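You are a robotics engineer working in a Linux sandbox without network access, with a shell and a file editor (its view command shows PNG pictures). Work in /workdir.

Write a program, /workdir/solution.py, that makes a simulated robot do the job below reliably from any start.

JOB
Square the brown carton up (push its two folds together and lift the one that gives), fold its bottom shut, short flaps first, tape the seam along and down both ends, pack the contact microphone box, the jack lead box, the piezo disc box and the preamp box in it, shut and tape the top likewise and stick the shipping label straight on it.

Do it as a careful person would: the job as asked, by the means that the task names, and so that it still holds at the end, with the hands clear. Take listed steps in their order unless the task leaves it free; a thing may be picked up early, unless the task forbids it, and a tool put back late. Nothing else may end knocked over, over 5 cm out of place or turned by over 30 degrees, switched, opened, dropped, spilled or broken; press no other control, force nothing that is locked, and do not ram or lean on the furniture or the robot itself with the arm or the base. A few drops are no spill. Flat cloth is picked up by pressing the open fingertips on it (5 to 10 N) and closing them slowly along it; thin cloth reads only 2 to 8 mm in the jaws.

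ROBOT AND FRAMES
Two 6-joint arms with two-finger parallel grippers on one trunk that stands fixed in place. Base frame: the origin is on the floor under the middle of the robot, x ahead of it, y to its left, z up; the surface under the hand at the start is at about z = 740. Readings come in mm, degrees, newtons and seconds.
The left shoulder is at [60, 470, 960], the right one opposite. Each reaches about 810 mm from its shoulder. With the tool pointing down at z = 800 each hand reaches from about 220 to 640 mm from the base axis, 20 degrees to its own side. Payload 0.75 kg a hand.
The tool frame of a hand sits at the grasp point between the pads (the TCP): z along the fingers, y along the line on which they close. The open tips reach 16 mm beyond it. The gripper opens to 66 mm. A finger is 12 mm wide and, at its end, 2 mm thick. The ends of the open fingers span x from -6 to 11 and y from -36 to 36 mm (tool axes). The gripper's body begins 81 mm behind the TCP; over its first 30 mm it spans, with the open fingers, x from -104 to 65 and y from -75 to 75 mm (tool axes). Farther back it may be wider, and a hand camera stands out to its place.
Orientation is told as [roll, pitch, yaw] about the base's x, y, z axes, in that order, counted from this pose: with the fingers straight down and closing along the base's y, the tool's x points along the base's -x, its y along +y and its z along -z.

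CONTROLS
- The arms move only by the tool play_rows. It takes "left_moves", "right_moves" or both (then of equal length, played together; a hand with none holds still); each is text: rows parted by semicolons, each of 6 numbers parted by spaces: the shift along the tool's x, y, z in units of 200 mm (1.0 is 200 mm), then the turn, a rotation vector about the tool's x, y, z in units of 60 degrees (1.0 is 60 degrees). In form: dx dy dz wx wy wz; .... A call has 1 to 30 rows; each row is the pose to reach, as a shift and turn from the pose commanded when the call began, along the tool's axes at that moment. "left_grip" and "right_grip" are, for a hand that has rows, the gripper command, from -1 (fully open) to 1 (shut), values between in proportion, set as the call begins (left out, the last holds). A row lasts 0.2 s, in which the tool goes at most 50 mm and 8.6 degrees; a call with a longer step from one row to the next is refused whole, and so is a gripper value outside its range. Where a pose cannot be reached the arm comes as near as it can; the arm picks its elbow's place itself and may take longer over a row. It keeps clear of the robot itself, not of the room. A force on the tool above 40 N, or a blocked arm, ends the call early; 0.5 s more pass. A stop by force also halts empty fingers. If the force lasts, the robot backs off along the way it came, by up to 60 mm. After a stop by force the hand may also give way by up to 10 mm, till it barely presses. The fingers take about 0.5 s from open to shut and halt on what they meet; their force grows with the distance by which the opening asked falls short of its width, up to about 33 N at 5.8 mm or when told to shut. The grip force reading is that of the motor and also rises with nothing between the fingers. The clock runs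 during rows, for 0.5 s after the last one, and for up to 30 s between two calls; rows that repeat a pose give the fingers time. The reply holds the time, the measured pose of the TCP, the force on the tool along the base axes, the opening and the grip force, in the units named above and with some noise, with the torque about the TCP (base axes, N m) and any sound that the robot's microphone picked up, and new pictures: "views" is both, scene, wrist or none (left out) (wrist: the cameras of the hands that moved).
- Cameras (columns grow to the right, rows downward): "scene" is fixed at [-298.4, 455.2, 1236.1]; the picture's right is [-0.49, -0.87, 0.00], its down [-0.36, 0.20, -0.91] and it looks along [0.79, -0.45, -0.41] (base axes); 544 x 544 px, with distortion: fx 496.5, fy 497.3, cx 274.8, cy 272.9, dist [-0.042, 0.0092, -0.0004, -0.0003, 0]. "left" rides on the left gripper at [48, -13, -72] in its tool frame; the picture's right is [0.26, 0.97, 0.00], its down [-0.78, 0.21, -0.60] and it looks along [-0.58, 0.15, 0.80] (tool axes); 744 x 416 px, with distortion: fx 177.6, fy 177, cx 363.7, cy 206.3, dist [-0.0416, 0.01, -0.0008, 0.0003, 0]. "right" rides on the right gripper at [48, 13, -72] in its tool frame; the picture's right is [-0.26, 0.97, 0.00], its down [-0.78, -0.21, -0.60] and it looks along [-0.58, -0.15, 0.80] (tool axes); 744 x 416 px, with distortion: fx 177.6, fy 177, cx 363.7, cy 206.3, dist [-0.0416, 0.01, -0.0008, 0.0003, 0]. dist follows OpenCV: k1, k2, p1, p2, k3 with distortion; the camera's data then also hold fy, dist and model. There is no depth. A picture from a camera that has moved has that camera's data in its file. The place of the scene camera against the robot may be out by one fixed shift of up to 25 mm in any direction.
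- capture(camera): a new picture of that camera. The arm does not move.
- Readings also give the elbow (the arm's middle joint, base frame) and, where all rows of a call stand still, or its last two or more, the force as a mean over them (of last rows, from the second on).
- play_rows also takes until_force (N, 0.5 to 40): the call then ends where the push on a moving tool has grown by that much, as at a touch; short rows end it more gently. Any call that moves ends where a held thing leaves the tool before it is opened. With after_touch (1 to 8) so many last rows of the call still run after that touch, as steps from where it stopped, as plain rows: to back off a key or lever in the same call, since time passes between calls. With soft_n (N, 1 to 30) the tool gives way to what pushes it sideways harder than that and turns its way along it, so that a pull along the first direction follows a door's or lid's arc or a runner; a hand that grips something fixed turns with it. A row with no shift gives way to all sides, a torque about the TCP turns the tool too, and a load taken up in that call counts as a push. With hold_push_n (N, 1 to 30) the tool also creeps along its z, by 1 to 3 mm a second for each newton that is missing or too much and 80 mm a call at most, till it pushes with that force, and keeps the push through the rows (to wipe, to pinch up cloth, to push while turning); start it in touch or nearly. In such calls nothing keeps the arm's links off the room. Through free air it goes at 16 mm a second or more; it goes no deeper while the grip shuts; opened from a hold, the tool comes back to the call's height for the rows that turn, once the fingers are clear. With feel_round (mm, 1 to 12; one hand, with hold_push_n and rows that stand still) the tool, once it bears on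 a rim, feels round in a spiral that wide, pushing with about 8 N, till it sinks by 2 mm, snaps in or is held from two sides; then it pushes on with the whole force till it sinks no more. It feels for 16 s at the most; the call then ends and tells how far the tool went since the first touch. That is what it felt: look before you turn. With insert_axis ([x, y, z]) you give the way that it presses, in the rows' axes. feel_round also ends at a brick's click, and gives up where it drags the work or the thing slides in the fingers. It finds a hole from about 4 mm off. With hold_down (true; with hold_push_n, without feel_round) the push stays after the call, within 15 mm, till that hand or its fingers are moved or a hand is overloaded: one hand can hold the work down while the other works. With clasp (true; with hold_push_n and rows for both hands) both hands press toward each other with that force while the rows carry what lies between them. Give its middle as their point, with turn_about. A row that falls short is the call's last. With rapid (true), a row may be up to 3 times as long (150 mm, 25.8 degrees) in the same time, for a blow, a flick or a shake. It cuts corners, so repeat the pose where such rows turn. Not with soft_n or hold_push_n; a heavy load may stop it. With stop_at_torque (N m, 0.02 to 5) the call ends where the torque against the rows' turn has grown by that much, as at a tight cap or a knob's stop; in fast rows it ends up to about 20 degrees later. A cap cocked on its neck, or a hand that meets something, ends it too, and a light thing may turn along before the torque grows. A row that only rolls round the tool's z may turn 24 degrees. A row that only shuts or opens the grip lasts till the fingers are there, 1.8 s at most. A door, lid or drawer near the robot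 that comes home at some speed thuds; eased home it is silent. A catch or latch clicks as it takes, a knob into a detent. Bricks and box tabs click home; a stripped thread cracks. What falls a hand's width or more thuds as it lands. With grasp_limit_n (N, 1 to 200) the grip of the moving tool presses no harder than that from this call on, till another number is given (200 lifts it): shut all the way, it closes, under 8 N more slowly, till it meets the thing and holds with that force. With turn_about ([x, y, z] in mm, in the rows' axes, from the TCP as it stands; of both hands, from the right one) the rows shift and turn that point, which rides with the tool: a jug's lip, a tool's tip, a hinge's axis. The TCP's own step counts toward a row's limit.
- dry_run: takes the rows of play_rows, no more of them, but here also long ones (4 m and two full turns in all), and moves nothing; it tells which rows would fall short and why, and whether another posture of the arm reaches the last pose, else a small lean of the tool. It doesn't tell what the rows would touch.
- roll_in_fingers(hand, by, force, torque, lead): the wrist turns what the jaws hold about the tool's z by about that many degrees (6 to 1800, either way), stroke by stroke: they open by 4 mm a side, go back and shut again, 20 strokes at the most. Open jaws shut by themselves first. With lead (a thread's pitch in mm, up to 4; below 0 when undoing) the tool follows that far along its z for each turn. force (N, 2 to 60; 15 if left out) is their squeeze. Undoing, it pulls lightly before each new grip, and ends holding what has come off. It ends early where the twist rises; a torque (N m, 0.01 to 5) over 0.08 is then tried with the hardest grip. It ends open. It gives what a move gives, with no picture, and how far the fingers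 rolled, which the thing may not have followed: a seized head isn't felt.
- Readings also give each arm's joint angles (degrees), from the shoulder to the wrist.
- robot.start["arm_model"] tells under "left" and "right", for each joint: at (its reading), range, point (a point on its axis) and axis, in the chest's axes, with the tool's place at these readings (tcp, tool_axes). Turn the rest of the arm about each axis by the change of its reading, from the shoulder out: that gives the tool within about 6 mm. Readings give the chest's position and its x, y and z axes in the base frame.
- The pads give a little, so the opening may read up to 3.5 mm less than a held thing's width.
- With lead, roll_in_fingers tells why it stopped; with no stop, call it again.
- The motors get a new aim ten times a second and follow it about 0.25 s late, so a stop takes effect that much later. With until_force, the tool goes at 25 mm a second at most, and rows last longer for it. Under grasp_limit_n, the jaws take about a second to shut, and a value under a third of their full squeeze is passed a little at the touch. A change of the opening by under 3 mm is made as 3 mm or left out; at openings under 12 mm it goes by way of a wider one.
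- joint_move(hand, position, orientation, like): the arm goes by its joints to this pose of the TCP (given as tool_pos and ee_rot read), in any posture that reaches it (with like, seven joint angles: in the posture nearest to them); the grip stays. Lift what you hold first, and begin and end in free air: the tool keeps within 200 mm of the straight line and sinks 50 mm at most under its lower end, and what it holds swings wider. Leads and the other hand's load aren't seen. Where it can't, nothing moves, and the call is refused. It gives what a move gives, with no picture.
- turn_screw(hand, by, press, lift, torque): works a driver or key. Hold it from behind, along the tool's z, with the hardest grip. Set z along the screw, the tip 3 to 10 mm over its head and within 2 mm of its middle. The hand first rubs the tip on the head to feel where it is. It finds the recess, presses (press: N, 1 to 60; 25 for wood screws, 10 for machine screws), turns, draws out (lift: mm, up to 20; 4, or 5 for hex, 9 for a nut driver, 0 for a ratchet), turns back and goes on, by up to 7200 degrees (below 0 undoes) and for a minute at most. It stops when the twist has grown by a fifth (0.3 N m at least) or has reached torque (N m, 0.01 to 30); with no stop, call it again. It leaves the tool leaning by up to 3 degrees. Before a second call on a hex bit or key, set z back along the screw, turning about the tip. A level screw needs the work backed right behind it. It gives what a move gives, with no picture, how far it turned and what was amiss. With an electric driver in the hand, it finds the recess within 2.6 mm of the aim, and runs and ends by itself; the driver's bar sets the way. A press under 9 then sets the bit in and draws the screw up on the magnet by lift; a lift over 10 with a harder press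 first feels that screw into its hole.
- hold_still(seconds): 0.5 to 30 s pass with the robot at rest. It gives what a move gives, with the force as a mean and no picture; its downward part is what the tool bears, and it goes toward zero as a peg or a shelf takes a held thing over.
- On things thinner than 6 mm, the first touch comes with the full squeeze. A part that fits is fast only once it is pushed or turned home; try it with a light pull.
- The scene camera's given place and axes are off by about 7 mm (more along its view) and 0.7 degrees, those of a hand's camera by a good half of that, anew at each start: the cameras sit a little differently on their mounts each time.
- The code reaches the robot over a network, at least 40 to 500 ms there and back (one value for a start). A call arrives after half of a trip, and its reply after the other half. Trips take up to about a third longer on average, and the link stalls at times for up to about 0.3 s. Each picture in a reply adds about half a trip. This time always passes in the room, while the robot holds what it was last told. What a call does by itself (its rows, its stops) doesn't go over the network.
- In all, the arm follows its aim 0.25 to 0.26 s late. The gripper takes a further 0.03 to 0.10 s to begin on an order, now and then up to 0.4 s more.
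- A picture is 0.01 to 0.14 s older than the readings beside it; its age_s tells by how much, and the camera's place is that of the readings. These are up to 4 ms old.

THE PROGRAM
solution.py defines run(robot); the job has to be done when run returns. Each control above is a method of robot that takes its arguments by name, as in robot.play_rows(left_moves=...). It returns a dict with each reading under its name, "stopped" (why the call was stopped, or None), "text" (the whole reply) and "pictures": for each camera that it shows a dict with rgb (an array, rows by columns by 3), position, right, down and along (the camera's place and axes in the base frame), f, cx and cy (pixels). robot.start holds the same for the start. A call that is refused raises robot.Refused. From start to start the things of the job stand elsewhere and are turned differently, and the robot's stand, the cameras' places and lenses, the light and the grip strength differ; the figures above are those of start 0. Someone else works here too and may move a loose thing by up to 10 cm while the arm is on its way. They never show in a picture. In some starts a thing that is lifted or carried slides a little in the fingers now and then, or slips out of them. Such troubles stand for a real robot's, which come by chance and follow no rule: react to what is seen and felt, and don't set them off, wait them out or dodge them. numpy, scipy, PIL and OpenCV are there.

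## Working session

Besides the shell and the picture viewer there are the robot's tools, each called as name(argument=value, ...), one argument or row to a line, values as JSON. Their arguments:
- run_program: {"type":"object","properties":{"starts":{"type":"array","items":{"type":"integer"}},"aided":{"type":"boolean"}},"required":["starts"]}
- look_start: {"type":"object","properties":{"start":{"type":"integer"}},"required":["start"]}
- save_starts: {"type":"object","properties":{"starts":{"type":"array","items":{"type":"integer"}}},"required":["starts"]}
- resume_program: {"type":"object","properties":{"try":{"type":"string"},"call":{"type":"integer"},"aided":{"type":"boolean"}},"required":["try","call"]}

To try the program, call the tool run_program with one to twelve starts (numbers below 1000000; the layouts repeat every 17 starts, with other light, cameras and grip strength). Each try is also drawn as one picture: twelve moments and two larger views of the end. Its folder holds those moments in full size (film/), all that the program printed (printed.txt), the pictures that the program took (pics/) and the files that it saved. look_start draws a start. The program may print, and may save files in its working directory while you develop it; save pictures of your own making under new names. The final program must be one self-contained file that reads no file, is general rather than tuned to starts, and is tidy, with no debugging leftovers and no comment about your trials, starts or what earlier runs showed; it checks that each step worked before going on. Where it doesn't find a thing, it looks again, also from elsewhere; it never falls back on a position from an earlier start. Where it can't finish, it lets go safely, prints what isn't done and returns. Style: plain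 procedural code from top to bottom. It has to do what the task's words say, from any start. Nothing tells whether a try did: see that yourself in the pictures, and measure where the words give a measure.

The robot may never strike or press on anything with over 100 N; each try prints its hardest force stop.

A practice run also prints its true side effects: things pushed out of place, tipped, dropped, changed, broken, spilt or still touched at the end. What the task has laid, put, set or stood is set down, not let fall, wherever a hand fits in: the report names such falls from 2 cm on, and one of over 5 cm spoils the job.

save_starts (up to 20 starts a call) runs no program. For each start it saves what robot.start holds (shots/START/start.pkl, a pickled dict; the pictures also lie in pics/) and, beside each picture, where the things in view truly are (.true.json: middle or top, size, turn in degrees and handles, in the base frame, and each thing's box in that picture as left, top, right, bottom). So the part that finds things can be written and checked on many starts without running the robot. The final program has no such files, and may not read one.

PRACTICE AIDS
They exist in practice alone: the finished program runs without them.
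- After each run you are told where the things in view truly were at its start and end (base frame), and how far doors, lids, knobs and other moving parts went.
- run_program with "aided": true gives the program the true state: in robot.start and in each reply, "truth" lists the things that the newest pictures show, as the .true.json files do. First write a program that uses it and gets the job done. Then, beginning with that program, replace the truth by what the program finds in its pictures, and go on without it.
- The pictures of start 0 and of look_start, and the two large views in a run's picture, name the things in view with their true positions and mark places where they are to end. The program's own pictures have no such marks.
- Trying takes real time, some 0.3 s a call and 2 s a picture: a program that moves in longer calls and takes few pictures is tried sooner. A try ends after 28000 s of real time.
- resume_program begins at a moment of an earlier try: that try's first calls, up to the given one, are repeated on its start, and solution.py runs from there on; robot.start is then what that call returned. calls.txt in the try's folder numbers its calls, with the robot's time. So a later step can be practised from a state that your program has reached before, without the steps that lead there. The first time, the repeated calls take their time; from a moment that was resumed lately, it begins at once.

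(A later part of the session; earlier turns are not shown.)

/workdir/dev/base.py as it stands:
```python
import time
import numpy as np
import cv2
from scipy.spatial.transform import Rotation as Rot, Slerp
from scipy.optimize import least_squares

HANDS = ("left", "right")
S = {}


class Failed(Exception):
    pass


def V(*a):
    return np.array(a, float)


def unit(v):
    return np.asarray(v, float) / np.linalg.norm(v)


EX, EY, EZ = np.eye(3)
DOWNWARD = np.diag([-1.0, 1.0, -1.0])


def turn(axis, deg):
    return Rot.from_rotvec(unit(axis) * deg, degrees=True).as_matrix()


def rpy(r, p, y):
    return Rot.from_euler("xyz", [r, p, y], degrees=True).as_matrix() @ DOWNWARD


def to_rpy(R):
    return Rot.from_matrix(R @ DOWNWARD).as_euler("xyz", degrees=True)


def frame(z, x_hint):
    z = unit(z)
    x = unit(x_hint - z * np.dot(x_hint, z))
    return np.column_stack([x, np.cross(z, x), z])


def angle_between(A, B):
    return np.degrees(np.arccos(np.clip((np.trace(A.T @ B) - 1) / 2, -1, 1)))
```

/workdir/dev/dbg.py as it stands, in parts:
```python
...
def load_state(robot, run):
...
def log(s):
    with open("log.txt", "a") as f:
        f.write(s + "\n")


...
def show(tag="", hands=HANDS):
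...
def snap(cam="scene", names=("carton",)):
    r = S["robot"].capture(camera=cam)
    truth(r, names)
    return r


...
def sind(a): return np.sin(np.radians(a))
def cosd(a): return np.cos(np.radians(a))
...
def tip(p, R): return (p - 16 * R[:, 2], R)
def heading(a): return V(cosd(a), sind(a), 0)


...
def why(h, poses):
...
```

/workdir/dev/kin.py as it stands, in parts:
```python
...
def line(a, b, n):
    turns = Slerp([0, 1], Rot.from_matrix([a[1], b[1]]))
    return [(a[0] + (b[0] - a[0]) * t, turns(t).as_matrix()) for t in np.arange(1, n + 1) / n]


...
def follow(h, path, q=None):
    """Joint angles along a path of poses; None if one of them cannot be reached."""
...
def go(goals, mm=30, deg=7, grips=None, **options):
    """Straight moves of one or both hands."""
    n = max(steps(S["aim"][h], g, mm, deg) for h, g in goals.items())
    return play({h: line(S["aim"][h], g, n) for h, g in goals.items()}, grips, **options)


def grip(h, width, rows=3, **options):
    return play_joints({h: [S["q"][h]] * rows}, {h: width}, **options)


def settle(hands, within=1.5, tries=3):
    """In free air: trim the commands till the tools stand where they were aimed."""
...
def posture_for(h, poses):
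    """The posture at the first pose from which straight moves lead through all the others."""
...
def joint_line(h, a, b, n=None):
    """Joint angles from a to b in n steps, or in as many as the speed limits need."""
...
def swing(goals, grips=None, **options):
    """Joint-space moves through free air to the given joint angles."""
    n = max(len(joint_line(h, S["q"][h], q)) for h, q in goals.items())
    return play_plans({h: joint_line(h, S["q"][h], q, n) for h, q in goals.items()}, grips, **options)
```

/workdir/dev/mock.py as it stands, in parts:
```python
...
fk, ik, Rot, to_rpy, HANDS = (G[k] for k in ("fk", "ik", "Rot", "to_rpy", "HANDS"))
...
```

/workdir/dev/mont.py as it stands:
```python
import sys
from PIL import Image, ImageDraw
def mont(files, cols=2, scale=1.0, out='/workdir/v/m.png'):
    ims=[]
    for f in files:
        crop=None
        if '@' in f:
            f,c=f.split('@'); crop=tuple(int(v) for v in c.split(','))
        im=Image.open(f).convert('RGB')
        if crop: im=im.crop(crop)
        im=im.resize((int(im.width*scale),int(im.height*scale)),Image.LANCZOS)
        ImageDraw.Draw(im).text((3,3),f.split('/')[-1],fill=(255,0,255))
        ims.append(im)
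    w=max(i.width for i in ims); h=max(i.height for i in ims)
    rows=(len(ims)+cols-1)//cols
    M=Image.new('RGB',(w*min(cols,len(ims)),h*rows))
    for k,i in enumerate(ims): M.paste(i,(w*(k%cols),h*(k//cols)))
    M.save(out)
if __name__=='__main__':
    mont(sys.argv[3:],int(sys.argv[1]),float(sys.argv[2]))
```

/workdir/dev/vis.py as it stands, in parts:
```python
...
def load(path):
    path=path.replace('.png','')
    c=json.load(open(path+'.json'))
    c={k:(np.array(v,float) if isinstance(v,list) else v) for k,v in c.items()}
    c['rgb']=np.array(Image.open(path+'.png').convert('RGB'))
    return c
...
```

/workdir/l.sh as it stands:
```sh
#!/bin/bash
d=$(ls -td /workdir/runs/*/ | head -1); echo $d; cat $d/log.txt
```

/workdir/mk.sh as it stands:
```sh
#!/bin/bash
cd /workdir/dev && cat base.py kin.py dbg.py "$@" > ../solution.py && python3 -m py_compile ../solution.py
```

View /workdir/v/m.png

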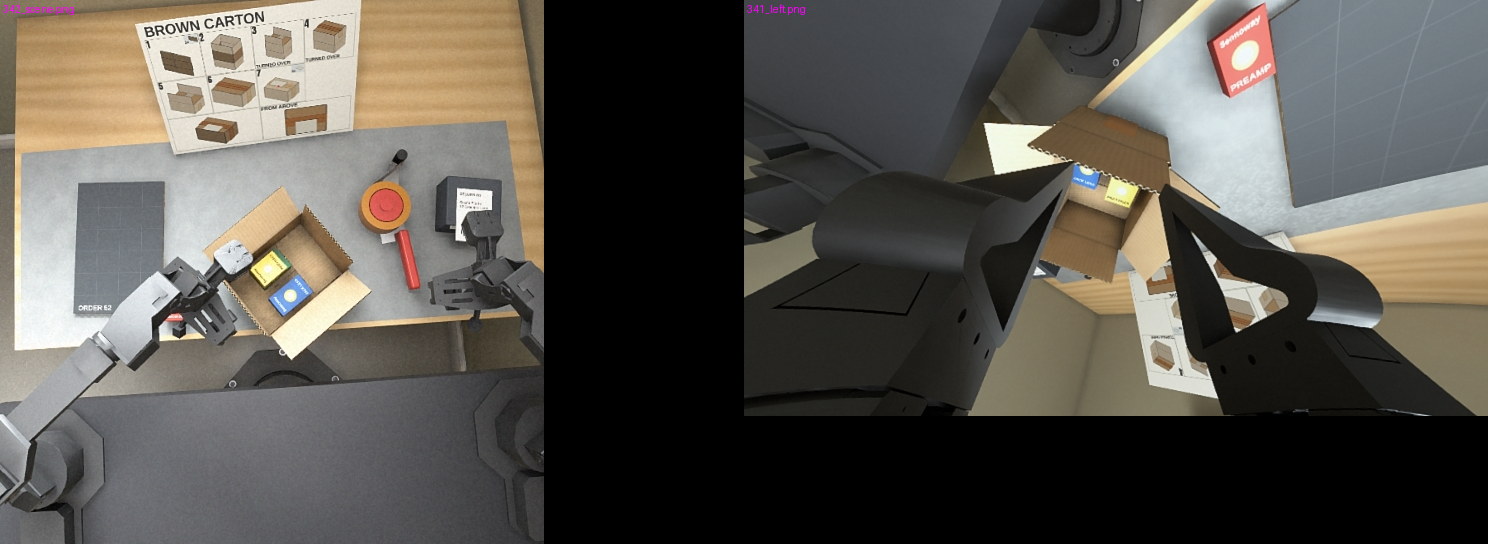

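```bash
cd /workdir
python3 - <<'E'
import json
for s in (2,0,5):
    T=json.load(open(f'shots/{s}/pics/000_scene.true.json'))['things']
    for t in T:
        if s==2 or 'label' in t['name']: print(s,{k:v for k,v in t.items() if k!='box'})
E
cat dev/e4.py; cat dev/a5.py | head -70; ls runs/006_start2/pics | head -50 | tr '\n' ' '
```

```text
2 {'name': 'contact microphone box', 'centre': [626.0, 345.0, 767.0], 'size': [52.0, 78.0, 36.0], 'yaw': 122.0, 'tilt': 0, 'foot_top_z': [749.0, 785.0]}
2 {'name': 'brown carton inside', 'top': [432.0, 85.0, 818.0], 'size': [198.0, 138.0], 'yaw': -90.0}
2 {'name': 'jack lead box', 'centre': [378.0, 418.0, 765.0], 'size': [50.0, 84.0, 32.0], 'yaw': 158.0, 'tilt': 0, 'foot_top_z': [749.0, 781.0]}
2 {'name': 'piezo disc box', 'centre': [503.0, 290.0, 763.0], 'size': [48.0, 62.0, 28.0], 'yaw': -22.0, 'tilt': 0, 'foot_top_z': [749.0, 777.0]}
2 {'name': 'preamp box', 'centre': [370.0, 242.0, 762.0], 'size': [46.0, 66.0, 34.0], 'yaw': 78.0, 'tilt': 12, 'foot_top_z': [740.0, 785.0]}
2 {'name': 'shipping label', 'centre': [504.0, -426.0, 815.0], 'size': [76.0, 114.0, 0.0], 'yaw': -98.0, 'tilt': 0, 'foot_top_z': [814.0, 816.0]}
2 {'name': 'brown carton back bottom flap', 'centre': [388.0, -65.0, 751.0], 'handles': [[358.0, -99.0, 751.0]], 'moves': 'turns', 'axis': [0.0, -1.0, 0.0], 'pivot': [426.0, -65.0, 751.0], 'now': 0.0, 'shut_open': [90.0, 0.0]}
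2 {'name': 'brown carton front bottom flap', 'centre': [388.0, 85.0, 742.0], 'handles': [[358.0, 119.0, 742.0]], 'moves': 'turns', 'axis': [0.0, 1.0, 0.0], 'pivot': [426.0, 85.0, 742.0], 'now': 0.0, 'shut_open': [90.0, 0.0]}
2 {'name': 'brown carton left bottom flap', 'centre': [392.0, 115.0, 748.0], 'handles': [[362.0, 91.0, 749.0]], 'moves': 'turns', 'axis': [0.0, -1.0, 0.03], 'pivot': [430.0, 115.0, 748.0], 'now': 0.0, 'shut_open': [90.0, 0.0]}
2 {'name': 'order board', 'centre': [503.0, 354.0, 744.0], 'size': [200.0, 300.0, 9.0], 'yaw': -93.0, 'tilt': 0, 'foot_top_z': [740.0, 749.0]}
2 {'name': 'brown carton back wall', 'centre': [475.0, -65.0, 751.0], 'moves': 'turns', 'axis': [-1.0, 0.0, 0.0], 'pivot': [475.0, -170.0, 749.0], 'now': 178.0, 'shut_open': [90.0, 0.0]}
2 {'name': 'brown carton left wall', 'centre': [475.0, 115.0, 748.0], 'moves': 'turns', 'axis': [-1.0, 0.0, 0.0], 'pivot': [475.0, 40.0, 749.0], 'now': 2.0, 'shut_open': [90.0, 0.0]}
2 {'name': 'brown carton left top flap', 'centre': [557.0, 115.0, 748.0], 'handles': [[587.0, 115.0, 748.0]], 'moves': 'turns', 'axis': [0.0, 1.0, -0.03], 'pivot': [519.0, 115.0, 748.0], 'now': 0.0, 'shut_open': [90.0, 0.0]}
2 {'name': 'brown carton back top flap', 'centre': [561.0, -65.0, 751.0], 'handles': [[591.0, -65.0, 751.0]], 'moves': 'turns', 'axis': [0.0, 1.0, 0.0], 'pivot': [523.0, -65.0, 751.0], 'now': 0.0, 'shut_open': [90.0, 0.0]}
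2 {'name': 'brown carton front top flap', 'centre': [561.0, 85.0, 742.0], 'handles': [[591.0, 85.0, 742.0]], 'moves': 'turns', 'axis': [0.0, -1.0, 0.0], 'pivot': [523.0, 85.0, 742.0], 'now': 0.0, 'shut_open': [90.0, 0.0]}
2 {'name': 'red tape gun', 'centre': [498.0, -258.0, 769.0], 'size': [307.0, 125.0, 58.0], 'yaw': 6.0, 'tilt': 0, 'foot_top_z': [740.0, 798.0], 'handles': [[407.0, -284.0, 769.0]]}
0 {'name': 'shipping label', 'centre': [427.0, -441.0, 815.0], 'size': [76.0, 114.0, 0.0], 'yaw': -84.0, 'tilt': 0, 'foot_top_z': [814.0, 816.0]}
5 {'name': 'shipping label', 'centre': [445.0, -431.0, 815.0], 'size': [76.0, 114.0, 0.0], 'yaw': -95.0, 'tilt': 0, 'foot_top_z': [814.0, 816.0]}
def run(robot):
    import pickle
    begin(robot)
    rng = np.random.default_rng(5)
    log = []
    def keep(rep):
        d = {k: v for k, v in rep.items() if k != "pictures"}
        d["pictures"] = rep["pictures"]
        d["cmd"] = dict(S["cmd"])
        log.append(d)
    keep(robot.start)
    for i in range(22):
        goals = {}
        for h in HANDS:
            s = 1 if h == "left" else -1
            while True:
                p = V(rng.uniform(300, 580), s * rng.uniform(110, 380), rng.uniform(880, 1050))
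                R = rpy(-s * rng.uniform(-10, 50), rng.uniform(-40, 15), 0) @ Rot.from_euler("z", s * rng.uniform(-20, 110), degrees=True).as_matrix()
                if all(reachable(h, *g) and abs(ik(h, *g)[4]) > 15 for g in line(S["cmd"][h], (p, R), 10)):
                    break
            goals[h] = (p, R)
        keep(go(goals, views="wrist"))
    pickle.dump(log, open("log.pkl", "wb"))
from a3 import *
np.set_printoptions(precision=2,suppress=True,linewidth=200)
fits=pickle.load(open('../v/fit.pkl','rb'))
def fk2(h,q,L):
    s=1. if h=='right' else -1.; q=np.radians(q)
    A=rot('z',s*q[0]); a=q[1]+BEND
    el=SHOULDER[h]+L[3:6]+A@V(np.sin(a),0,np.cos(a))*(UPPER+L[0])
    B=A@rot('y',q[1]+q[2]); wr=el+(FORE+L[1])*B[:,2]
    R=B@rot('z',s*q[3])@rot('y',q[4])@rot('z',s*q[5])
    return wr+(HAND+L[2])*R[:,2],R
for run,dx in[('006_start2',0),('006_start3',-50)]:
    log=pickle.load(open('../runs/%s/log.pkl'%run,'rb'))
    T={}
    for d in log:
        for t in d['truth']: T[t['name']]=t
    for h in HANDS:
        mask=np.median([d['pictures'][h]['rgb'].mean(2) for d in log],0)<60
        mask=ndimage.binary_dilation(ndimage.binary_opening(mask,iterations=2),iterations=7)
        Q=[ik(h,*read(h,d)) for d in log]; TQ=[grav(h,q) for q in Q]; NOM=[fk(h,q)[:2] for q in Q]
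        DQ=[np.sign(Q[i]-Q[max(i-1,0)]) for i in range(len(Q))]
        def cam(x,i):
            c=dict(log[i]['pictures'][h]); p0,Rn=NOM[i]
            dq=x[:6]+x[12:18]*TQ[i]+x[18:24]*np.tanh(TQ[i]/.02)+x[24:30]*(Q[i]-np.mean(Q,0))/100+x[36:42]*DQ[i]
            p,R=fk2(h,Q[i]+dq,x[30:36])
            M=R@Rot.from_rotvec(x[6:9],degrees=True).as_matrix()@Rn.T
            c['position']=p+R@(Rn.T@(c['position']-p0)+x[9:12])
            for k in('right','down','along'): c[k]=M@c[k]
            return c
        E=model(T,dx,0); P,D=samples(E); nm=[len(samples([e])[0]) for e in E]
        W=np.zeros((len(E),len(P),3)); k=0
        for j,n in enumerate(nm): W[j,k:k+n]=np.cross(D[k],[0,0,1]); k+=n
        Gs=[cv2.GaussianBlur(feat(d['pictures'][h]['rgb']),(0,0),.7) for d in log]
        def r0(x):
            o=[]; x=np.r_[x,np.zeros(30)]
            for i in range(len(log)):
                f=fits[run,h,i]; c=moved(log[i]['pictures'][h],f[0]); m=cam(x,i)
                o+=[(m['position']-c['position'])/4,(m['along']-c['along'])*57,(m['right']-c['right'])*57]
            return np.r_[np.concatenate(o),x[:12]/np.r_[[5]*6,[.5]*3,[3]*3]]
        x=np.r_[least_squares(r0,np.zeros(12),loss='cauchy').x,np.zeros(30+len(E))]
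        for rich in(0,1):
          prior=np.r_[[5]*6,[.5]*3,[3]*3,np.r_[[.01,1,1,3,3,3],[.01,1,1,1,1,1],[2]*6,[3]*6,[1]*6]*(1 if rich else 1e-3),[1]*len(E)]
          for w in(5,3,2,2):
            obs=[]; PP=P+np.tensordot(x[42:],W,1)
            for i in range(len(log)):
                cc=cam(x,i); uv=proj(cc,PP); ok=((PP-cc['position'])@cc['along']>30)&(uv[:,0]>3)&(uv[:,0]<740)&(uv[:,1]>3)&(uv[:,1]<412)
                ok[ok]&=~mask[uv[ok,1].astype(int),uv[ok,0].astype(int)]
                t=proj(cc,PP+D)-uv; l=np.linalg.norm(t,axis=1)+1e-9; t/=l[:,None]; n=np.c_[-t[:,1],t[:,0]]; ok&=l>.25
                t=np.arange(-w,w+.01,.25); Z=(uv[ok,None]+n[ok,None]*t[None,:,None]).astype(np.float32); d=(n[ok,None]*.75).astype(np.float32)
                g=np.linalg.norm(cv2.remap(Gs[i],Z+d,None,1)-cv2.remap(Gs[i],Z-d,None,1),axis=2); k=g.argmax(1); good=(g.max(1)>.06)&(k>0)&(k<len(t)-1)
                obs.append((np.where(ok)[0][good],Z[np.arange(len(k)),k][good],n[ok][good]))
            def r1(z):
                x=z*prior; PP=P+np.tensordot(x[42:],W,1)
                e=np.concatenate([((proj(cam(x,i),PP[j])-t)*n).sum(1) for i,(j,t,n) in enumerate(obs)])
                return np.r_[e/np.sqrt(np.sqrt(1+(e/.5)**2))/np.sqrt(np.sqrt(1+(e/2)**2)),z*2]
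            r=least_squares(r1,x/prior,max_nfev=8); x=r.x*prior
          print(run,h,'res',np.median(np.abs(r.fun)).round(3),len(r.fun),'off',x[:6],'cam',x[6:12])
          if rich: print(' k',x[12:18],'b',x[18:24],'\n gain',x[24:30],'L',x[30:36],'dir',x[36:42],'\n edges',x[42:51])
          PP=P+np.tensordot(x[42:],W,1); ex=[]
          for i,(j,t,n) in enumerate(obs):
            c=cam(x,i); ex.append(least_squares(lambda y:np.r_[((proj(moved(c,y),PP[j])-t)*n).sum(1),y[:3]/2,y[3:]/6],np.zeros(6),loss='cauchy',f_scale=.5).x)
          print(' per-picture rest rms',np.sqrt(np.mean(np.square(ex),0)),'max',np.abs(ex).max(0))
000_left.json 000_left.png 000_right.json 000_right.png 000_scene.json 000_scene.png 001_left.json 001_left.png 001_right.json 001_right.png 002_left.json 002_left.png 002_right.json 002_right.png 003_left.json 003_left.png 003_right.json 003_right.png 005_left.json 005_left.png 005_right.json 005_right.png 006_left.json 006_left.png 006_right.json 006_right.png 008_left.json 008_left.png 008_right.json 008_right.png 009_left.json 009_left.png 009_right.json 009_right.png 010_left.json 010_left.png 010_right.json 010_right.png 012_left.json 012_left.png 012_right.json 012_right.png 013_left.json 013_left.png 013_right.json 013_right.png 015_left.json 015_left.png 015_right.json 015_right.png 
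```

```bash
cd /workdir && cat > dev/e37.py <<'E'
def label_truth():
    for t in S["last"].get("truth", []):
        if "label" in t["name"]: log("   label %s yaw %s tilt %s z %s" % (t["centre"], t["yaw"], t["tilt"], t["foot_top_z"]))

def nip(at, yaw, pitch, back=0, up=1):
    z = heading(yaw) * cosd(pitch) - EZ * sind(pitch)
    return tip(at - back * z, frame(z, up * heading(yaw + 90)))

def run(robot):
    load_state(robot, "045_start2")
    for h in HANDS:
        S["point"][h] = V(0, 0, 16); S["trim"][h] = np.zeros(6)
    h = "right"
    L, a = V(504, -426, 815), -8
    at = L - (57 - 15) * heading(a) - 10 * heading(a + 90)
    c, phi = V(389, -20, 914), 141
    put = c + 37 * heading(phi + 90) - 42 * heading(phi) - 10 * heading(phi + 90)
    for up in (1, -1):
        why(h, [nip(at + 60 * EZ, a + 35, 25, 40, up), nip(at, a + 35, 25, 0, up)])
        why(h, [nip(put + 60 * EZ, phi - 35, 25, 0, up), nip(put, phi - 35, 25, 0, up)])
        why(h, [nip(at + 60 * EZ, a - 25, 25, 40, up), nip(at, a - 25, 25, 0, up)])
        why(h, [nip(at + 60 * EZ, a, 25, 40, up), nip(at, a, 25, 0, up)])
        why(h, [nip(put + 60 * EZ, phi, 25, 0, up), nip(put, phi, 25, 0, up)])
E
./mk.sh e37.py && python3 dev/mock.py 045 324
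```

```text
state /workdir/runs/045_start2/state_00323.7.pkl time 323.7
right True min [-19.   4. 145. 122.  49. -84.] max [-12.  26. 151. 138.  58. -67.] step 3.0
right True min [-19.   4. 145. -58. -58.  96.] max [-12.  26. 151. -42. -49. 113.] step 3.0
right True min [ 28.  26.  91.  72.  66. -30.] max [ 28.  32.  94.  76.  69. -21.] step 2.0
right True min [  28.   26.   91. -108.  -69.  150.] max [  28.   32.   94. -104.  -66.  159.] step 2.0
right True min [  32.   11.  135. -107.   59. -123.] max [  39.   29.  139.  -92.   60. -107.] step 2.0
right True min [ 32.  11. 135.  73. -60.  57.] max [ 39.  29. 139.  88. -59.  73.] step 2.0
right True min [  18.    1.  148. -153.   46. -106.] max [  23.   26.  155. -140.   59.  -93.] step 3.0
right True min [ 18.   1. 148.  27. -59.  74.] max [ 23.  26. 155.  40. -46.  87.] step 3.0
right True min [ 29.  51.  45.  60. 102. -23.] max [ 29.  55.  50.  61. 106. -16.] step 1.0
right False min [  29.   51.   45. -120. -106.  157.] max [  29.   55.   50. -119. -102.  164.] step 1.0
right True min [-19.   4. 145. 122.  49.  96.] max [-12.  26. 151. 138.  58. 113.] step 3.0
right True min [-19.   4. 145. -58. -58. -84.] max [-12.  26. 151. -42. -49. -67.] step 3.0
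right True min [ 28.  26.  91.  72.  66. 150.] max [ 28.  32.  94.  76.  69. 159.] step 2.0
right True min [  28.   26.   91. -108.  -69.  -30.] max [  28.   32.   94. -104.  -66.  -21.] step 2.0
right True min [  32.   11.  135. -107.   59.   57.] max [ 39.  29. 139. -92.  60.  73.] step 2.0
right True min [  32.   11.  135.   73.  -60. -123.] max [  39.   29.  139.   88.  -59. -107.] step 2.0
right True min [  18.    1.  148. -153.   46.   74.] max [  23.   26.  155. -140.   59.   87.] step 3.0
right True min [  18.    1.  148.   27.  -59. -106.] max [ 23.  26. 155.  40. -46. -93.] step 3.0
right True min [ 29.  51.  45.  60. 102. 157.] max [ 29.  55.  50.  61. 106. 164.] step 1.0
right False min [  29.   51.   45. -120. -106.  -23.] max [  29.   55.   50. -119. -102.  -16.] step 1.0
mock ok: 0 calls, t=324
```

```bash
cd /workdir && cat > dev/e37.py <<'E'
def label_truth():
    for t in S["last"].get("truth", []):
        if "label" in t["name"]: log("   label %s yaw %s tilt %s z %s" % (t["centre"], t["yaw"], t["tilt"], t["foot_top_z"]))

def nip(at, yaw, pitch, back=0, up=1):
    z = heading(yaw) * cosd(pitch) - EZ * sind(pitch)
    return tip(at - back * z, frame(z, up * heading(yaw + 90)))

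def run(robot):
    load_state(robot, "045_start2")
    for h in HANDS:
        S["point"][h] = V(0, 0, 16); S["trim"][h] = np.zeros(6)
    h = "right"
    L, a = V(504, -426, 813), -8
    at = L - (57 - 15) * heading(a)
    c, phi = V(389, -20, 914), 141
    put = c + 37 * heading(phi + 90) - 42 * heading(phi)
    P = lambda at, yaw, back=0: nip(at, yaw - 15, 25, back, -1)
    go({h: (S["aim"][h][0] + V(-40, -60, 40), S["aim"][h][1])}, grips={h: 26})
    q = posture_for(h, [P(at + 90 * EZ, a, 30), P(at - 5 * EZ, a, 30), P(at, a), P(at + 160 * EZ, a)]); log(str(q.round()))
    swing({h: q}, views="both"); show("swung", [h])
    go({h: P(at - 10 * EZ, a, 30)}, mm=15); settle([h]); snap("right"); show("before", [h])
    go({h: P(at, a)}, mm=6, views="both"); show("in", [h]); label_truth()
    grip(h, 0, rows=4, grasp_limit_n=200, views="both"); show("shut", [h]); label_truth()
    go({h: P(at + 15 * EZ - 10 * heading(a), a)}, mm=4, views="both"); show("lift", [h]); label_truth()
    go({h: P(at + 60 * EZ - 30 * heading(a), a)}, mm=6, views="both"); show("lift", [h]); label_truth()
    go({h: P(at + 160 * EZ, a)}, mm=15, views="both"); show("lift", [h]); label_truth()
    path = line(S["aim"][h], P(put + 60 * EZ, phi), 30)
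    print(follow(h, path) is not None)
    q = posture_for(h, [P(put + 60 * EZ, phi), P(put, phi)]); log(str(q.round()))
    for qq in joint_line(h, S["q"][h], q)[::3]: log("  %s %s" % (fk(h, qq)[0].round(), fk(h, qq)[1][:, 1].round(1)))
    swing({h: q}, views="both"); show("above", [h]); label_truth()
E
./mk.sh e37.py && python3 dev/mock.py 045 324; cut -c1-150 /tmp/mock/log.txt
```

```text
state /workdir/runs/045_start2/state_00323.7.pkl time 323.7
False
mock ok: 11 calls, t=348
[  35.    3.  144. -102.   52.   53.]
swung t=331.1  | r [422,-403,923] off [-2,1,1] F [0,0,0] w 26.0
   truth: 
before t=334.1  | r [424,-404,822] off [0,0,0] F [0,0,0] w 26.0
in t=335.7  | r [449,-416,818] off [0,-1,-2] F [0,0,0] w 26.0
shut t=337.1  | r [449,-416,818] off [0,-1,-2] F [0,0,0] w 0.0
lift t=338.7  | r [435,-415,836] off [-4,-2,1] F [0,0,0] w 0.0
lift t=341.1  | r [415,-413,880] off [-5,-2,0] F [0,0,0] w 0.0
lift t=343.1  | r [449,-415,985] off [0,-1,5] F [0,0,0] w 0.0
[  28.   37.   72. -116.  -89.  -21.]
  [ 465. -388.  976.] [-0.4  0.1 -0.9]
  [ 500. -307.  968.] [-0.5 -0.  -0.8]
  [ 515. -231.  966.] [-0.5 -0.2 -0.8]
  [ 512. -164.  968.] [-0.4 -0.3 -0.8]
  [ 494. -114.  971.] [-0.3 -0.5 -0.8]
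  [467. -84. 975.] [-0.1 -0.5 -0.9]
  [436. -75. 978.] [ 0.1 -0.5 -0.9]
  [407. -87. 981.] [ 0.2 -0.3 -0.9]
above t=348.1  | r [407,-90,981] off [0,-3,0] F [0,0,0] w 0.0
```

resume_program(
  try="045_start2",
  call=183,
  aided=true,
)

```text
start 2: the program ran to its end; ended at 351 s after 13 calls; force stops 0; side effects: pk label is still touched; picture: runs/051_start2/film.png
truly, at the start (base frame, mm): contact microphone box middle [626.0, 345.0, 767.0], turned 122.0 degrees; brown carton inside top [432.0, 85.0, 818.0], turned -90.0 degrees; jack lead box middle [378.0, 418.0, 765.0], turned 158.0 degrees; piezo disc box middle [503.0, 290.0, 763.0], turned -22.0 degrees; preamp box middle [370.0, 242.0, 762.0], turned 78.0 degrees; shipping label middle [504.0, -426.0, 815.0], turned -98.0 degrees; brown carton back bottom flap middle [388.0, -65.0, 751.0], turned to 0.0 degrees (shut 90.0, open 0.0); brown carton front bottom flap middle [388.0, 85.0, 742.0], turned to 0.0 degrees (shut 90.0, open 0.0); brown carton left bottom flap middle [392.0, 115.0, 748.0], turned to 0.0 degrees (shut 90.0, open 0.0); order board middle [503.0, 354.0, 744.0], turned -93.0 degrees; brown carton back wall middle [475.0, -65.0, 751.0], turned to 178.0 degrees (shut 90.0, open 0.0); brown carton left wall middle [475.0, 115.0, 748.0], turned to 2.0 degrees (shut 90.0, open 0.0); brown carton left top flap middle [557.0, 115.0, 748.0], turned to 0.0 degrees (shut 90.0, open 0.0); brown carton back top flap middle [561.0, -65.0, 751.0], turned to 0.0 degrees (shut 90.0, open 0.0); brown carton front top flap middle [561.0, 85.0, 742.0], turned to 0.0 degrees (shut 90.0, open 0.0); red tape gun middle [498.0, -258.0, 769.0], turned 6.0 degrees
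truly, at the end (base frame, mm): brown carton middle [339.0, -76.0, 864.0], turned -38.0 degrees; contact microphone box middle [626.0, 345.0, 767.0], turned 122.0 degrees; brown carton inside top [386.0, -15.0, 906.0], turned -38.0 degrees; jack lead box middle [378.0, 418.0, 765.0], turned 158.0 degrees; piezo disc box middle [503.0, 290.0, 763.0], turned -22.0 degrees; preamp box middle [365.0, 241.0, 762.0], turned 78.0 degrees; shipping label middle [385.0, -47.0, 949.0], turned 42.0 degrees; brown carton right bottom flap middle [438.0, -57.0, 907.0], turned to 91.9 degrees (shut 90.0, open 0.0); brown carton front bottom flap middle [362.0, -46.0, 912.0], turned to 90.3 degrees (shut 90.0, open 0.0); brown carton left wall middle [300.0, 51.0, 864.0], turned to 91.2 degrees (shut 90.0, open 0.0); brown carton left bottom flap middle [330.0, 28.0, 908.0], turned to 90.3 degrees (shut 90.0, open 0.0); brown carton back bottom flap middle [406.0, 17.0, 912.0], turned to 90.3 degrees (shut 90.0, open 0.0); brown carton right wall middle [469.0, -79.0, 864.0], turned to 91.2 degrees (shut 90.0, open 0.0); brown carton left top flap middle [299.0, 51.0, 782.0], turned to -1.2 degrees (shut 90.0, open 0.0); brown carton back wall middle [430.0, 48.0, 864.0], turned to 88.8 degrees (shut 90.0, open 0.0); brown carton right top flap middle [468.0, -79.0, 782.0], turned to 0.9 degrees (shut 90.0, open 0.0)
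truly, parts that move: brown carton back bottom flap turns from 90 (shut) to 0 (open) degrees: 0 at the start, 0 to 90.3 on the way, 90.3 at the end; brown carton front bottom flap turns from 90 (shut) to 0 (open) degrees: 0 at the start, 0 to 90.3 on the way, 90.3 at the end; brown carton left bottom flap turns from 90 (shut) to 0 (open) degrees: 0 at the start, 0 to 90.4 on the way, 90.3 at the end; brown carton back wall turns from 90 (shut) to 0 (open) degrees: 178 at the start, 88.8 to 178 on the way, 88.8 at the end; brown carton left wall turns from 90 (shut) to 0 (open) degrees: 2 at the start, 2 to 91.2 on the way, 91.2 at the end; brown carton left top flap turns from 90 (shut) to 0 (open) degrees: 0 at the start, -1.2 to 0 on the way, -1.2 at the end; brown carton back top flap turns from 90 (shut) to 0 (open) degrees: 0 at the start, 0 to 0.4 on the way, 0.4 at the end; brown carton front top flap turns from 90 (shut) to 0 (open) degrees: 0 at the start, 0 to 0 on the way, 0 at the end
state /workdir/runs/045_start2/state_00323.7.pkl time 324.0
False
```

```bash
cd /workdir && ./l.sh | cut -c1-200; ls $(ls -td runs/*/ | head -1)pics | grep png | tail -20 | tr '\n' ' '
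```

```text
/workdir/runs/051_start2/
[  35.    3.  144. -102.   52.   53.]
swung t=331.5  | r [423,-403,922] off [-1,1,0] F [4,4,-5] w 25.9
   truth: Kb=90 Kw=89 brown carton [341, -79, 864] yaw -39.0 tilt 90 fb=90 lb=90 lt=-1 lw=91 rb=92
before t=335.6  | r [425,-404,822] off [1,0,0] F [1,0,4] w 25.9
in t=337.4  | r [446,-416,816] off [-3,-2,-3] F [-4,-1,4] w 25.9
   label [504.0, -426.0, 815.0] yaw -98.0 tilt 0 z [814.0, 816.0]
   label [530.0, -430.0, 777.0] yaw -98.0 tilt 0 z [740.0, 815.0]
shut t=339.1  | r [448,-415,822] off [-1,0,2] F [-12,-1,15] w 2.4
   label [505.0, -427.0, 819.0] yaw -101.0 tilt 1 z [815.0, 823.0]
   label [530.0, -430.0, 777.0] yaw -98.0 tilt 0 z [740.0, 815.0]
lift t=340.8  | r [436,-416,831] off [-3,-3,-4] F [3,2,-7] w 0.0
   label [494.0, -430.0, 825.0] yaw -103.0 tilt 4 z [815.0, 835.0]
   label [530.0, -430.0, 777.0] yaw -98.0 tilt 0 z [740.0, 815.0]
lift t=343.3  | r [415,-414,875] off [-4,-4,-4] F [4,2,-6] w 0.0
   label [466.0, -424.0, 847.0] yaw -103.0 tilt 34 z [815.0, 879.0]
   label [530.0, -430.0, 777.0] yaw -98.0 tilt 0 z [740.0, 815.0]
lift t=345.5  | r [446,-415,975] off [-3,-1,-5] F [0,2,-6] w 0.0
   label [495.0, -424.0, 943.0] yaw -103.0 tilt 37 z [908.0, 977.0]
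   label [530.0, -430.0, 777.0] yaw -98.0 tilt 0 z [740.0, 815.0]
[  28.   37.   72. -116.  -89.  -21.]
  [ 465. -388.  976.] [-0.4  0.1 -0.9]
  [ 500. -307.  968.] [-0.5 -0.  -0.8]
  [ 515. -231.  966.] [-0.5 -0.2 -0.8]
  [ 512. -164.  968.] [-0.4 -0.3 -0.8]
  [ 494. -114.  971.] [-0.3 -0.5 -0.8]
  [467. -84. 975.] [-0.1 -0.5 -0.9]
  [436. -75. 978.] [ 0.1 -0.5 -0.9]
  [407. -87. 981.] [ 0.2 -0.3 -0.9]
above t=350.6  | r [407,-87,979] off [0,0,-2] F [-9,-4,1] w 0.0
   label [385.0, -47.0, 949.0] yaw 42.0 tilt 38 z [915.0, 983.0]
240_scene.png 243_right.png 243_scene.png 247_right.png 248_right.png 248_scene.png 249_right.png 249_scene.png 250_right.png 250_scene.png 251_right.png 251_scene.png 252_right.png 252_scene.png 253_right.png 253_scene.png 
```

```bash
cd /workdir && d=runs/051_start2/pics; python3 dev/mont.py 2 1 $d/247_right.png $d/248_right.png $d/249_right.png $d/251_right.png $d/252_right.png $d/253_right.png
```

```text
(no output)
```

View /workdir/v/m.png

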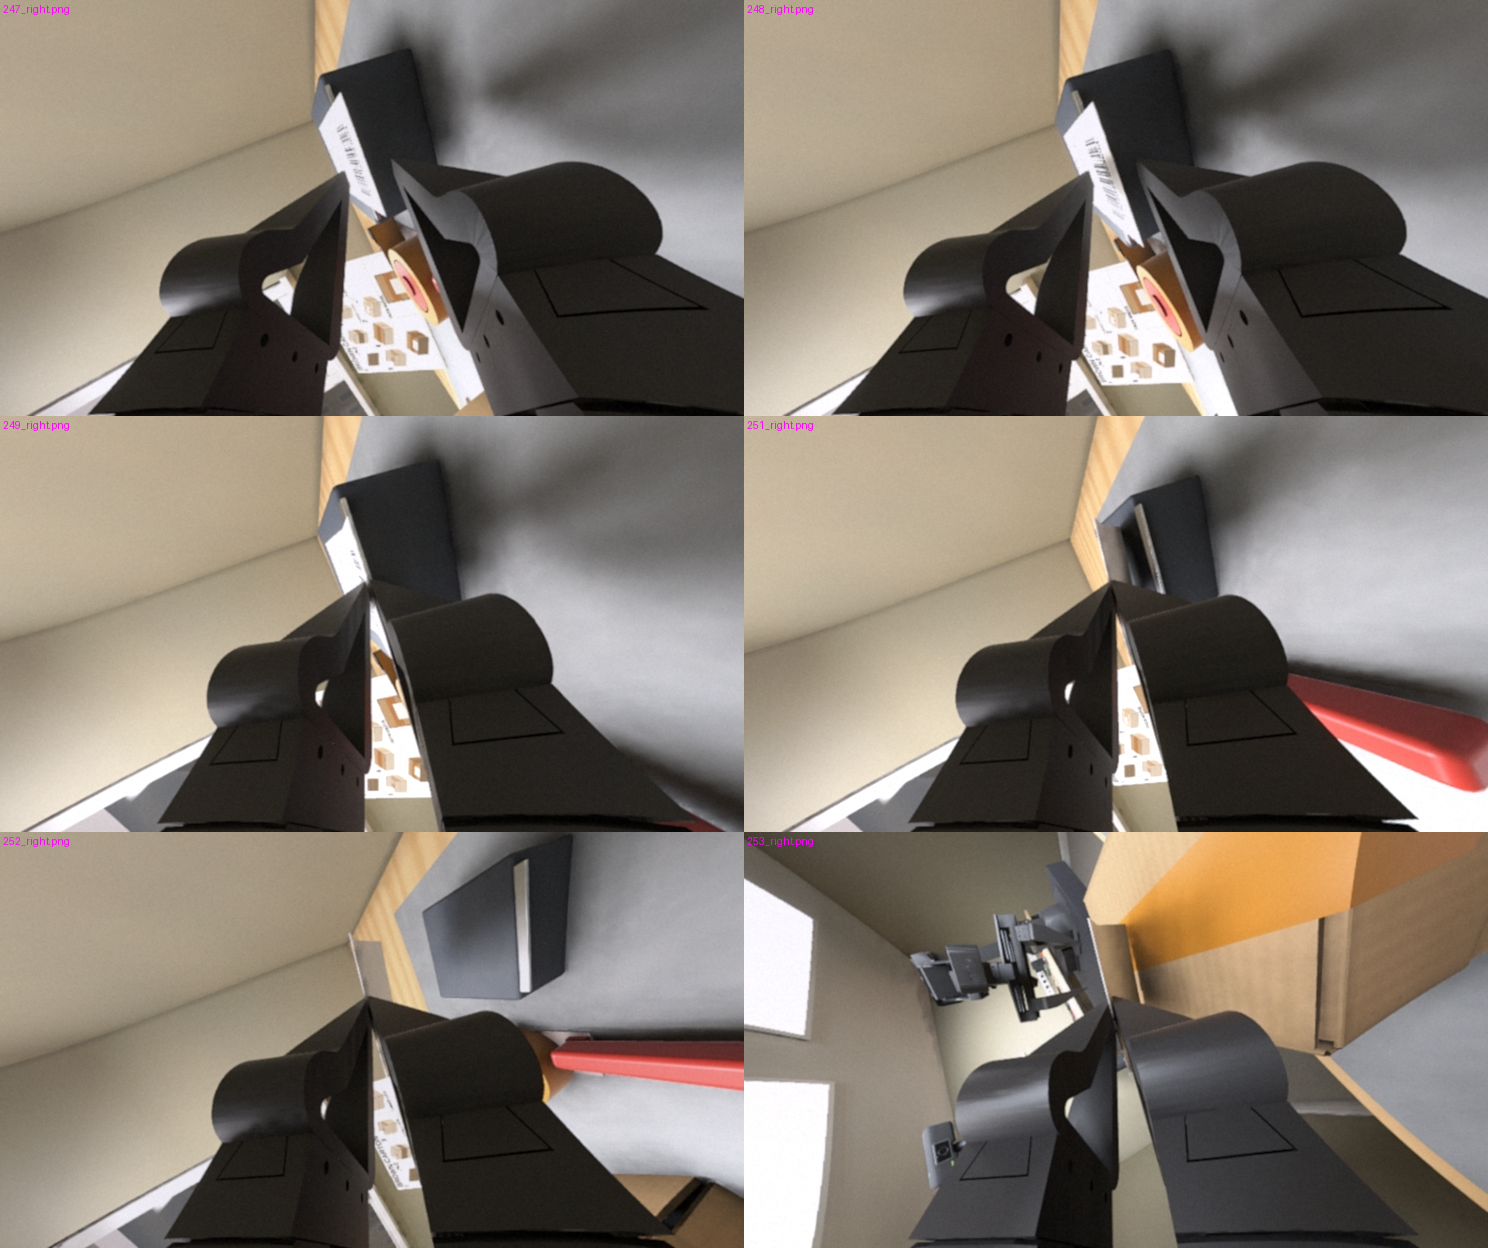

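```bash
cd /workdir && tail -2 runs/051_start2/calls.txt; cat > dev/e38.py <<'E'
def label_truth():
    for t in S["last"].get("truth", []):
        if "label" in t["name"] and t["centre"][1] > -300:
            c = V(*t["centre"]) - V(389, -20, 914)
            log("   label along %.0f across %.0f yaw %s tilt %s z %s" % (c @ heading(141), c @ heading(51), t["yaw"], t["tilt"], t["foot_top_z"]))

def nip(at, yaw, pitch, back=0, up=1):
    z = heading(yaw) * cosd(pitch) - EZ * sind(pitch)
    return tip(at - back * z, frame(z, up * heading(yaw + 90)))

def run(robot):
    load_state(robot, "051_start2")
    h = "right"
    c, phi = V(389, -20, 914), 141
    u, v = heading(phi), heading(phi - 90)
    put = c - 37 * v - 42 * u
    P = lambda at, yaw, back=0, pitch=25: nip(at, yaw - 15, pitch, back, -1)
    go({h: P(put + 30 * EZ - 15 * u, phi)}, mm=6, views="both"); show("down", [h]); label_truth()
    go({h: P(put + 10 * EZ - 19 * u, phi)}, mm=4, views="both"); show("down", [h]); label_truth()
    RL = frame(-EZ * cosd(40) - u * sind(40), u)
    L = lambda along, z, across=-37: tip(c + along * u + across * v + z * EZ, RL)
    swing({"left": posture_for("left", [L(20, 90), L(20, 0)])}, {"left": 30})
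    go({"left": L(15, 20)}, mm=15, views="both"); show("left above", ["left"]); label_truth()
    go({"left": L(15, 3)}, mm=4, push={"left": -8 * EZ}, views="both"); show("left press", ["left"]); label_truth()
    go({"left": L(-15, 3)}, mm=4, views="both"); show("left slide", ["left"]); label_truth()
    grip(h, 14, views="both"); show("open", [h]); label_truth()
    go({h: P(put + 10 * EZ - 45 * u, phi)}, mm=4, views="both"); show("back", [h]); label_truth()
    go({h: P(put + 60 * EZ - 120 * u, phi)}, mm=15, views="both"); show("back", [h]); label_truth()
    go({"left": L(-58, 3)}, mm=4, views="both"); show("left slide", ["left"]); label_truth()
    go({"left": L(-50, 60)}, mm=10, push={"left": 0 * EZ}, views="both"); show("left up", ["left"]); label_truth()
E
./mk.sh e38.py && python3 dev/mock.py 051 351
```

```text
195 345.5 s play_rows
196 350.6 s play_rows
state /workdir/runs/051_start2/state_00350.6.pkl time 350.6Traceback (most recent call last):
  File "/workdir/dev/mock.py", line 71, in <module>
    G["run"](robot)
    ~~~~~~~~^^^^^^^
  File "/workdir/solution.py", line 438, in run
    go({h: P(put + 60 * EZ - 120 * u, phi)}, mm=15, views="both"); show("back", [h]); label_truth()
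    ~~^^^^^^^^^^^^^^^^^^^^^^^^^^^^^^^^^^^^^^^^^^^^^^^^^^^^^^^^^^^
  File "/workdir/solution.py", line 222, in go
    return play({h: line(S["aim"][h], g, n) for h, g in goals.items()}, grips, **options)
  File "/workdir/solution.py", line 204, in play
    raise Failed("the %s arm cannot reach %s" % (h, np.round(paths[h][-1][0])))
<run_path>.Failed: the right arm cannot reach [ 500. -162.  981.]
```

```bash
cd /workdir && sed -i 's/P(put + 60 \* EZ - 120 \* u, phi)/P(put + 60 * EZ - 70 * u - 70 * v, phi - 30)/' dev/e38.py && ./mk.sh e38.py && python3 dev/mock.py 051 351
```

```text
state /workdir/runs/051_start2/state_00350.6.pkl time 350.6
mock ok: 11 calls, t=371
```

resume_program(
  try="051_start2",
  call=196,
  aided=true,
)

```text
start 2: the program ran to its end; ended at 373 s after 11 calls; force stops 0; side effects: none; picture: runs/052_start2/film.png
truly, at the start (base frame, mm): contact microphone box middle [626.0, 345.0, 767.0], turned 122.0 degrees; brown carton inside top [432.0, 85.0, 818.0], turned -90.0 degrees; jack lead box middle [378.0, 418.0, 765.0], turned 158.0 degrees; piezo disc box middle [503.0, 290.0, 763.0], turned -22.0 degrees; preamp box middle [370.0, 242.0, 762.0], turned 78.0 degrees; shipping label middle [504.0, -426.0, 815.0], turned -98.0 degrees; brown carton back bottom flap middle [388.0, -65.0, 751.0], turned to 0.0 degrees (shut 90.0, open 0.0); brown carton front bottom flap middle [388.0, 85.0, 742.0], turned to 0.0 degrees (shut 90.0, open 0.0); brown carton left bottom flap middle [392.0, 115.0, 748.0], turned to 0.0 degrees (shut 90.0, open 0.0); order board middle [503.0, 354.0, 744.0], turned -93.0 degrees; brown carton back wall middle [475.0, -65.0, 751.0], turned to 178.0 degrees (shut 90.0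, open 0.0); brown carton left wall middle [475.0, 115.0, 748.0], turned to 2.0 degrees (shut 90.0, open 0.0); brown carton left top flap middle [557.0, 115.0, 748.0], turned to 0.0 degrees (shut 90.0, open 0.0); brown carton back top flap middle [561.0, -65.0, 751.0], turned to 0.0 degrees (shut 90.0, open 0.0); brown carton front top flap middle [561.0, 85.0, 742.0], turned to 0.0 degrees (shut 90.0, open 0.0); red tape gun middle [498.0, -258.0, 769.0], turned 6.0 degrees
truly, at the end (base frame, mm): brown carton middle [380.0, -106.0, 864.0], turned -37.0 degrees; contact microphone box middle [626.0, 345.0, 767.0], turned 122.0 degrees; brown carton inside top [426.0, -44.0, 906.0], turned -37.0 degrees; jack lead box middle [378.0, 418.0, 765.0], turned 158.0 degrees; piezo disc box middle [503.0, 290.0, 763.0], turned -22.0 degrees; preamp box middle [365.0, 241.0, 762.0], turned 78.0 degrees; shipping label middle [436.0, -82.0, 915.0], turned 43.0 degrees; brown carton front bottom flap middle [403.0, -75.0, 912.0], turned to 90.4 degrees (shut 90.0, open 0.0); brown carton left bottom flap middle [371.0, -1.0, 908.0], turned to 90.3 degrees (shut 90.0, open 0.0); brown carton back bottom flap middle [447.0, -11.0, 912.0], turned to 90.3 degrees (shut 90.0, open 0.0); brown carton right bottom flap middle [479.0, -85.0, 907.0], turned to 91.8 degrees (shut 90.0, open 0.0); brown carton left wall middle [340.0, 21.0, 864.0], turned to 91.3 degrees (shut 90.0, open 0.0); brown carton back wall middle [470.0, 19.0, 864.0], turned to 88.7 degrees (shut 90.0, open 0.0); brown carton right wall middle [510.0, -107.0, 864.0], turned to 91.3 degrees (shut 90.0, open 0.0); brown carton front top flap middle [380.0, -106.0, 778.0], turned to -0.1 degrees (shut 90.0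, open 0.0); brown carton left top flap middle [339.0, 22.0, 782.0], turned to -1.2 degrees (shut 90.0, open 0.0)
truly, parts that move: brown carton back bottom flap turns from 90 (shut) to 0 (open) degrees: 0 at the start, 0 to 90.3 on the way, 90.3 at the end; brown carton front bottom flap turns from 90 (shut) to 0 (open) degrees: 0 at the start, 0 to 90.4 on the way, 90.4 at the end; brown carton left bottom flap turns from 90 (shut) to 0 (open) degrees: 0 at the start, 0 to 90.4 on the way, 90.3 at the end; brown carton back wall turns from 90 (shut) to 0 (open) degrees: 178 at the start, 88.7 to 178 on the way, 88.7 at the end; brown carton left wall turns from 90 (shut) to 0 (open) degrees: 2 at the start, 2 to 91.3 on the way, 91.3 at the end; brown carton left top flap turns from 90 (shut) to 0 (open) degrees: 0 at the start, -1.2 to 0 on the way, -1.2 at the end; brown carton back top flap turns from 90 (shut) to 0 (open) degrees: 0 at the start, 0 to 0.4 on the way, 0.4 at the end; brown carton front top flap turns from 90 (shut) to 0 (open) degrees: 0 at the start, -0.1 to 1.6 on the way, -0.1 at the end
state /workdir/runs/051_start2/state_00350.6.pkl time 350.6
```

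```bash
cd /workdir && ./l.sh | cut -c1-200; ls $(ls -td runs/*/ | head -1)pics | grep png | tail -22 | tr '\n' ' '
```

```text
/workdir/runs/052_start2/
down t=352.5  | r [420,-96,950] off [1,0,0] F [-4,-2,2] w 0.0
   label along -23 across -22 yaw 42.0 tilt 21 z [913.0, 954.0]
down t=354.4  | r [421,-99,928] off [-1,0,-2] F [1,0,2] w 0.0
   label along -24 across -22 yaw 42.0 tilt 3 z [913.0, 932.0]
left above t=358.0  | l [345,-32,945] off [-1,1,-1] F [0,-2,3] w 30.0
   label along -24 across -22 yaw 43.0 tilt 2 z [913.0, 930.0]
left press t=359.8  | l [345,-30,929] off [-1,3,0] F [-4,6,17] w 30.0
   label along -24 across -22 yaw 43.0 tilt 1 z [913.0, 930.0]
left slide t=362.1  | l [361,-53,928] off [-8,-1,-1] F [-8,12,15] w 30.2
   label along -32 across -22 yaw 42.0 tilt 0 z [913.0, 930.0]
open t=363.6  | r [427,-104,927] off [5,-5,-4] F [1,-2,4] w 13.8
   label along -33 across -22 yaw 42.0 tilt 0 z [913.0, 923.0]
back t=365.7  | r [441,-115,929] off [-1,1,-2] F [-11,-4,1] w 14.0
   label along -34 across -23 yaw 42.0 tilt 0 z [913.0, 919.0]
back t=368.0  | r [409,-189,977] off [-1,-1,-4] F [8,3,-4] w 14.0
   label along -34 across -23 yaw 42.0 tilt 0 z [913.0, 916.0]
left slide t=370.9  | l [396,-81,928] off [-7,-2,-1] F [-7,10,13] w 30.0
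   label along -77 across -22 yaw 43.0 tilt 0 z [913.0, 916.0]
left up t=372.8  | l [397,-74,977] off [0,-1,-9] F [1,-3,-5] w 30.0
   label along -76 across -19 yaw 43.0 tilt 0 z [913.0, 916.0]
255_right.png 255_scene.png 256_right.png 256_scene.png 257_right.png 257_scene.png 259_left.png 259_scene.png 260_left.png 260_scene.png 261_left.png 261_scene.png 262_right.png 262_scene.png 263_right.png 263_scene.png 264_right.png 264_scene.png 265_left.png 265_scene.png 266_left.png 266_scene.png 
```

```bash
cd /workdir && d=runs/052_start2/pics; python3 dev/mont.py 4 1.6 $d/255_scene.png@130,170,380,400 $d/257_scene.png@130,170,380,400 $d/261_scene.png@130,170,380,400 $d/264_scene.png@130,170,380,400 $d/266_scene.png@130,170,380,400 $d/259_left.png@250,60,500,290 $d/264_right.png@250,20,500,250 $d/266_left.png@250,60,500,290
```

```text
(no output)
```

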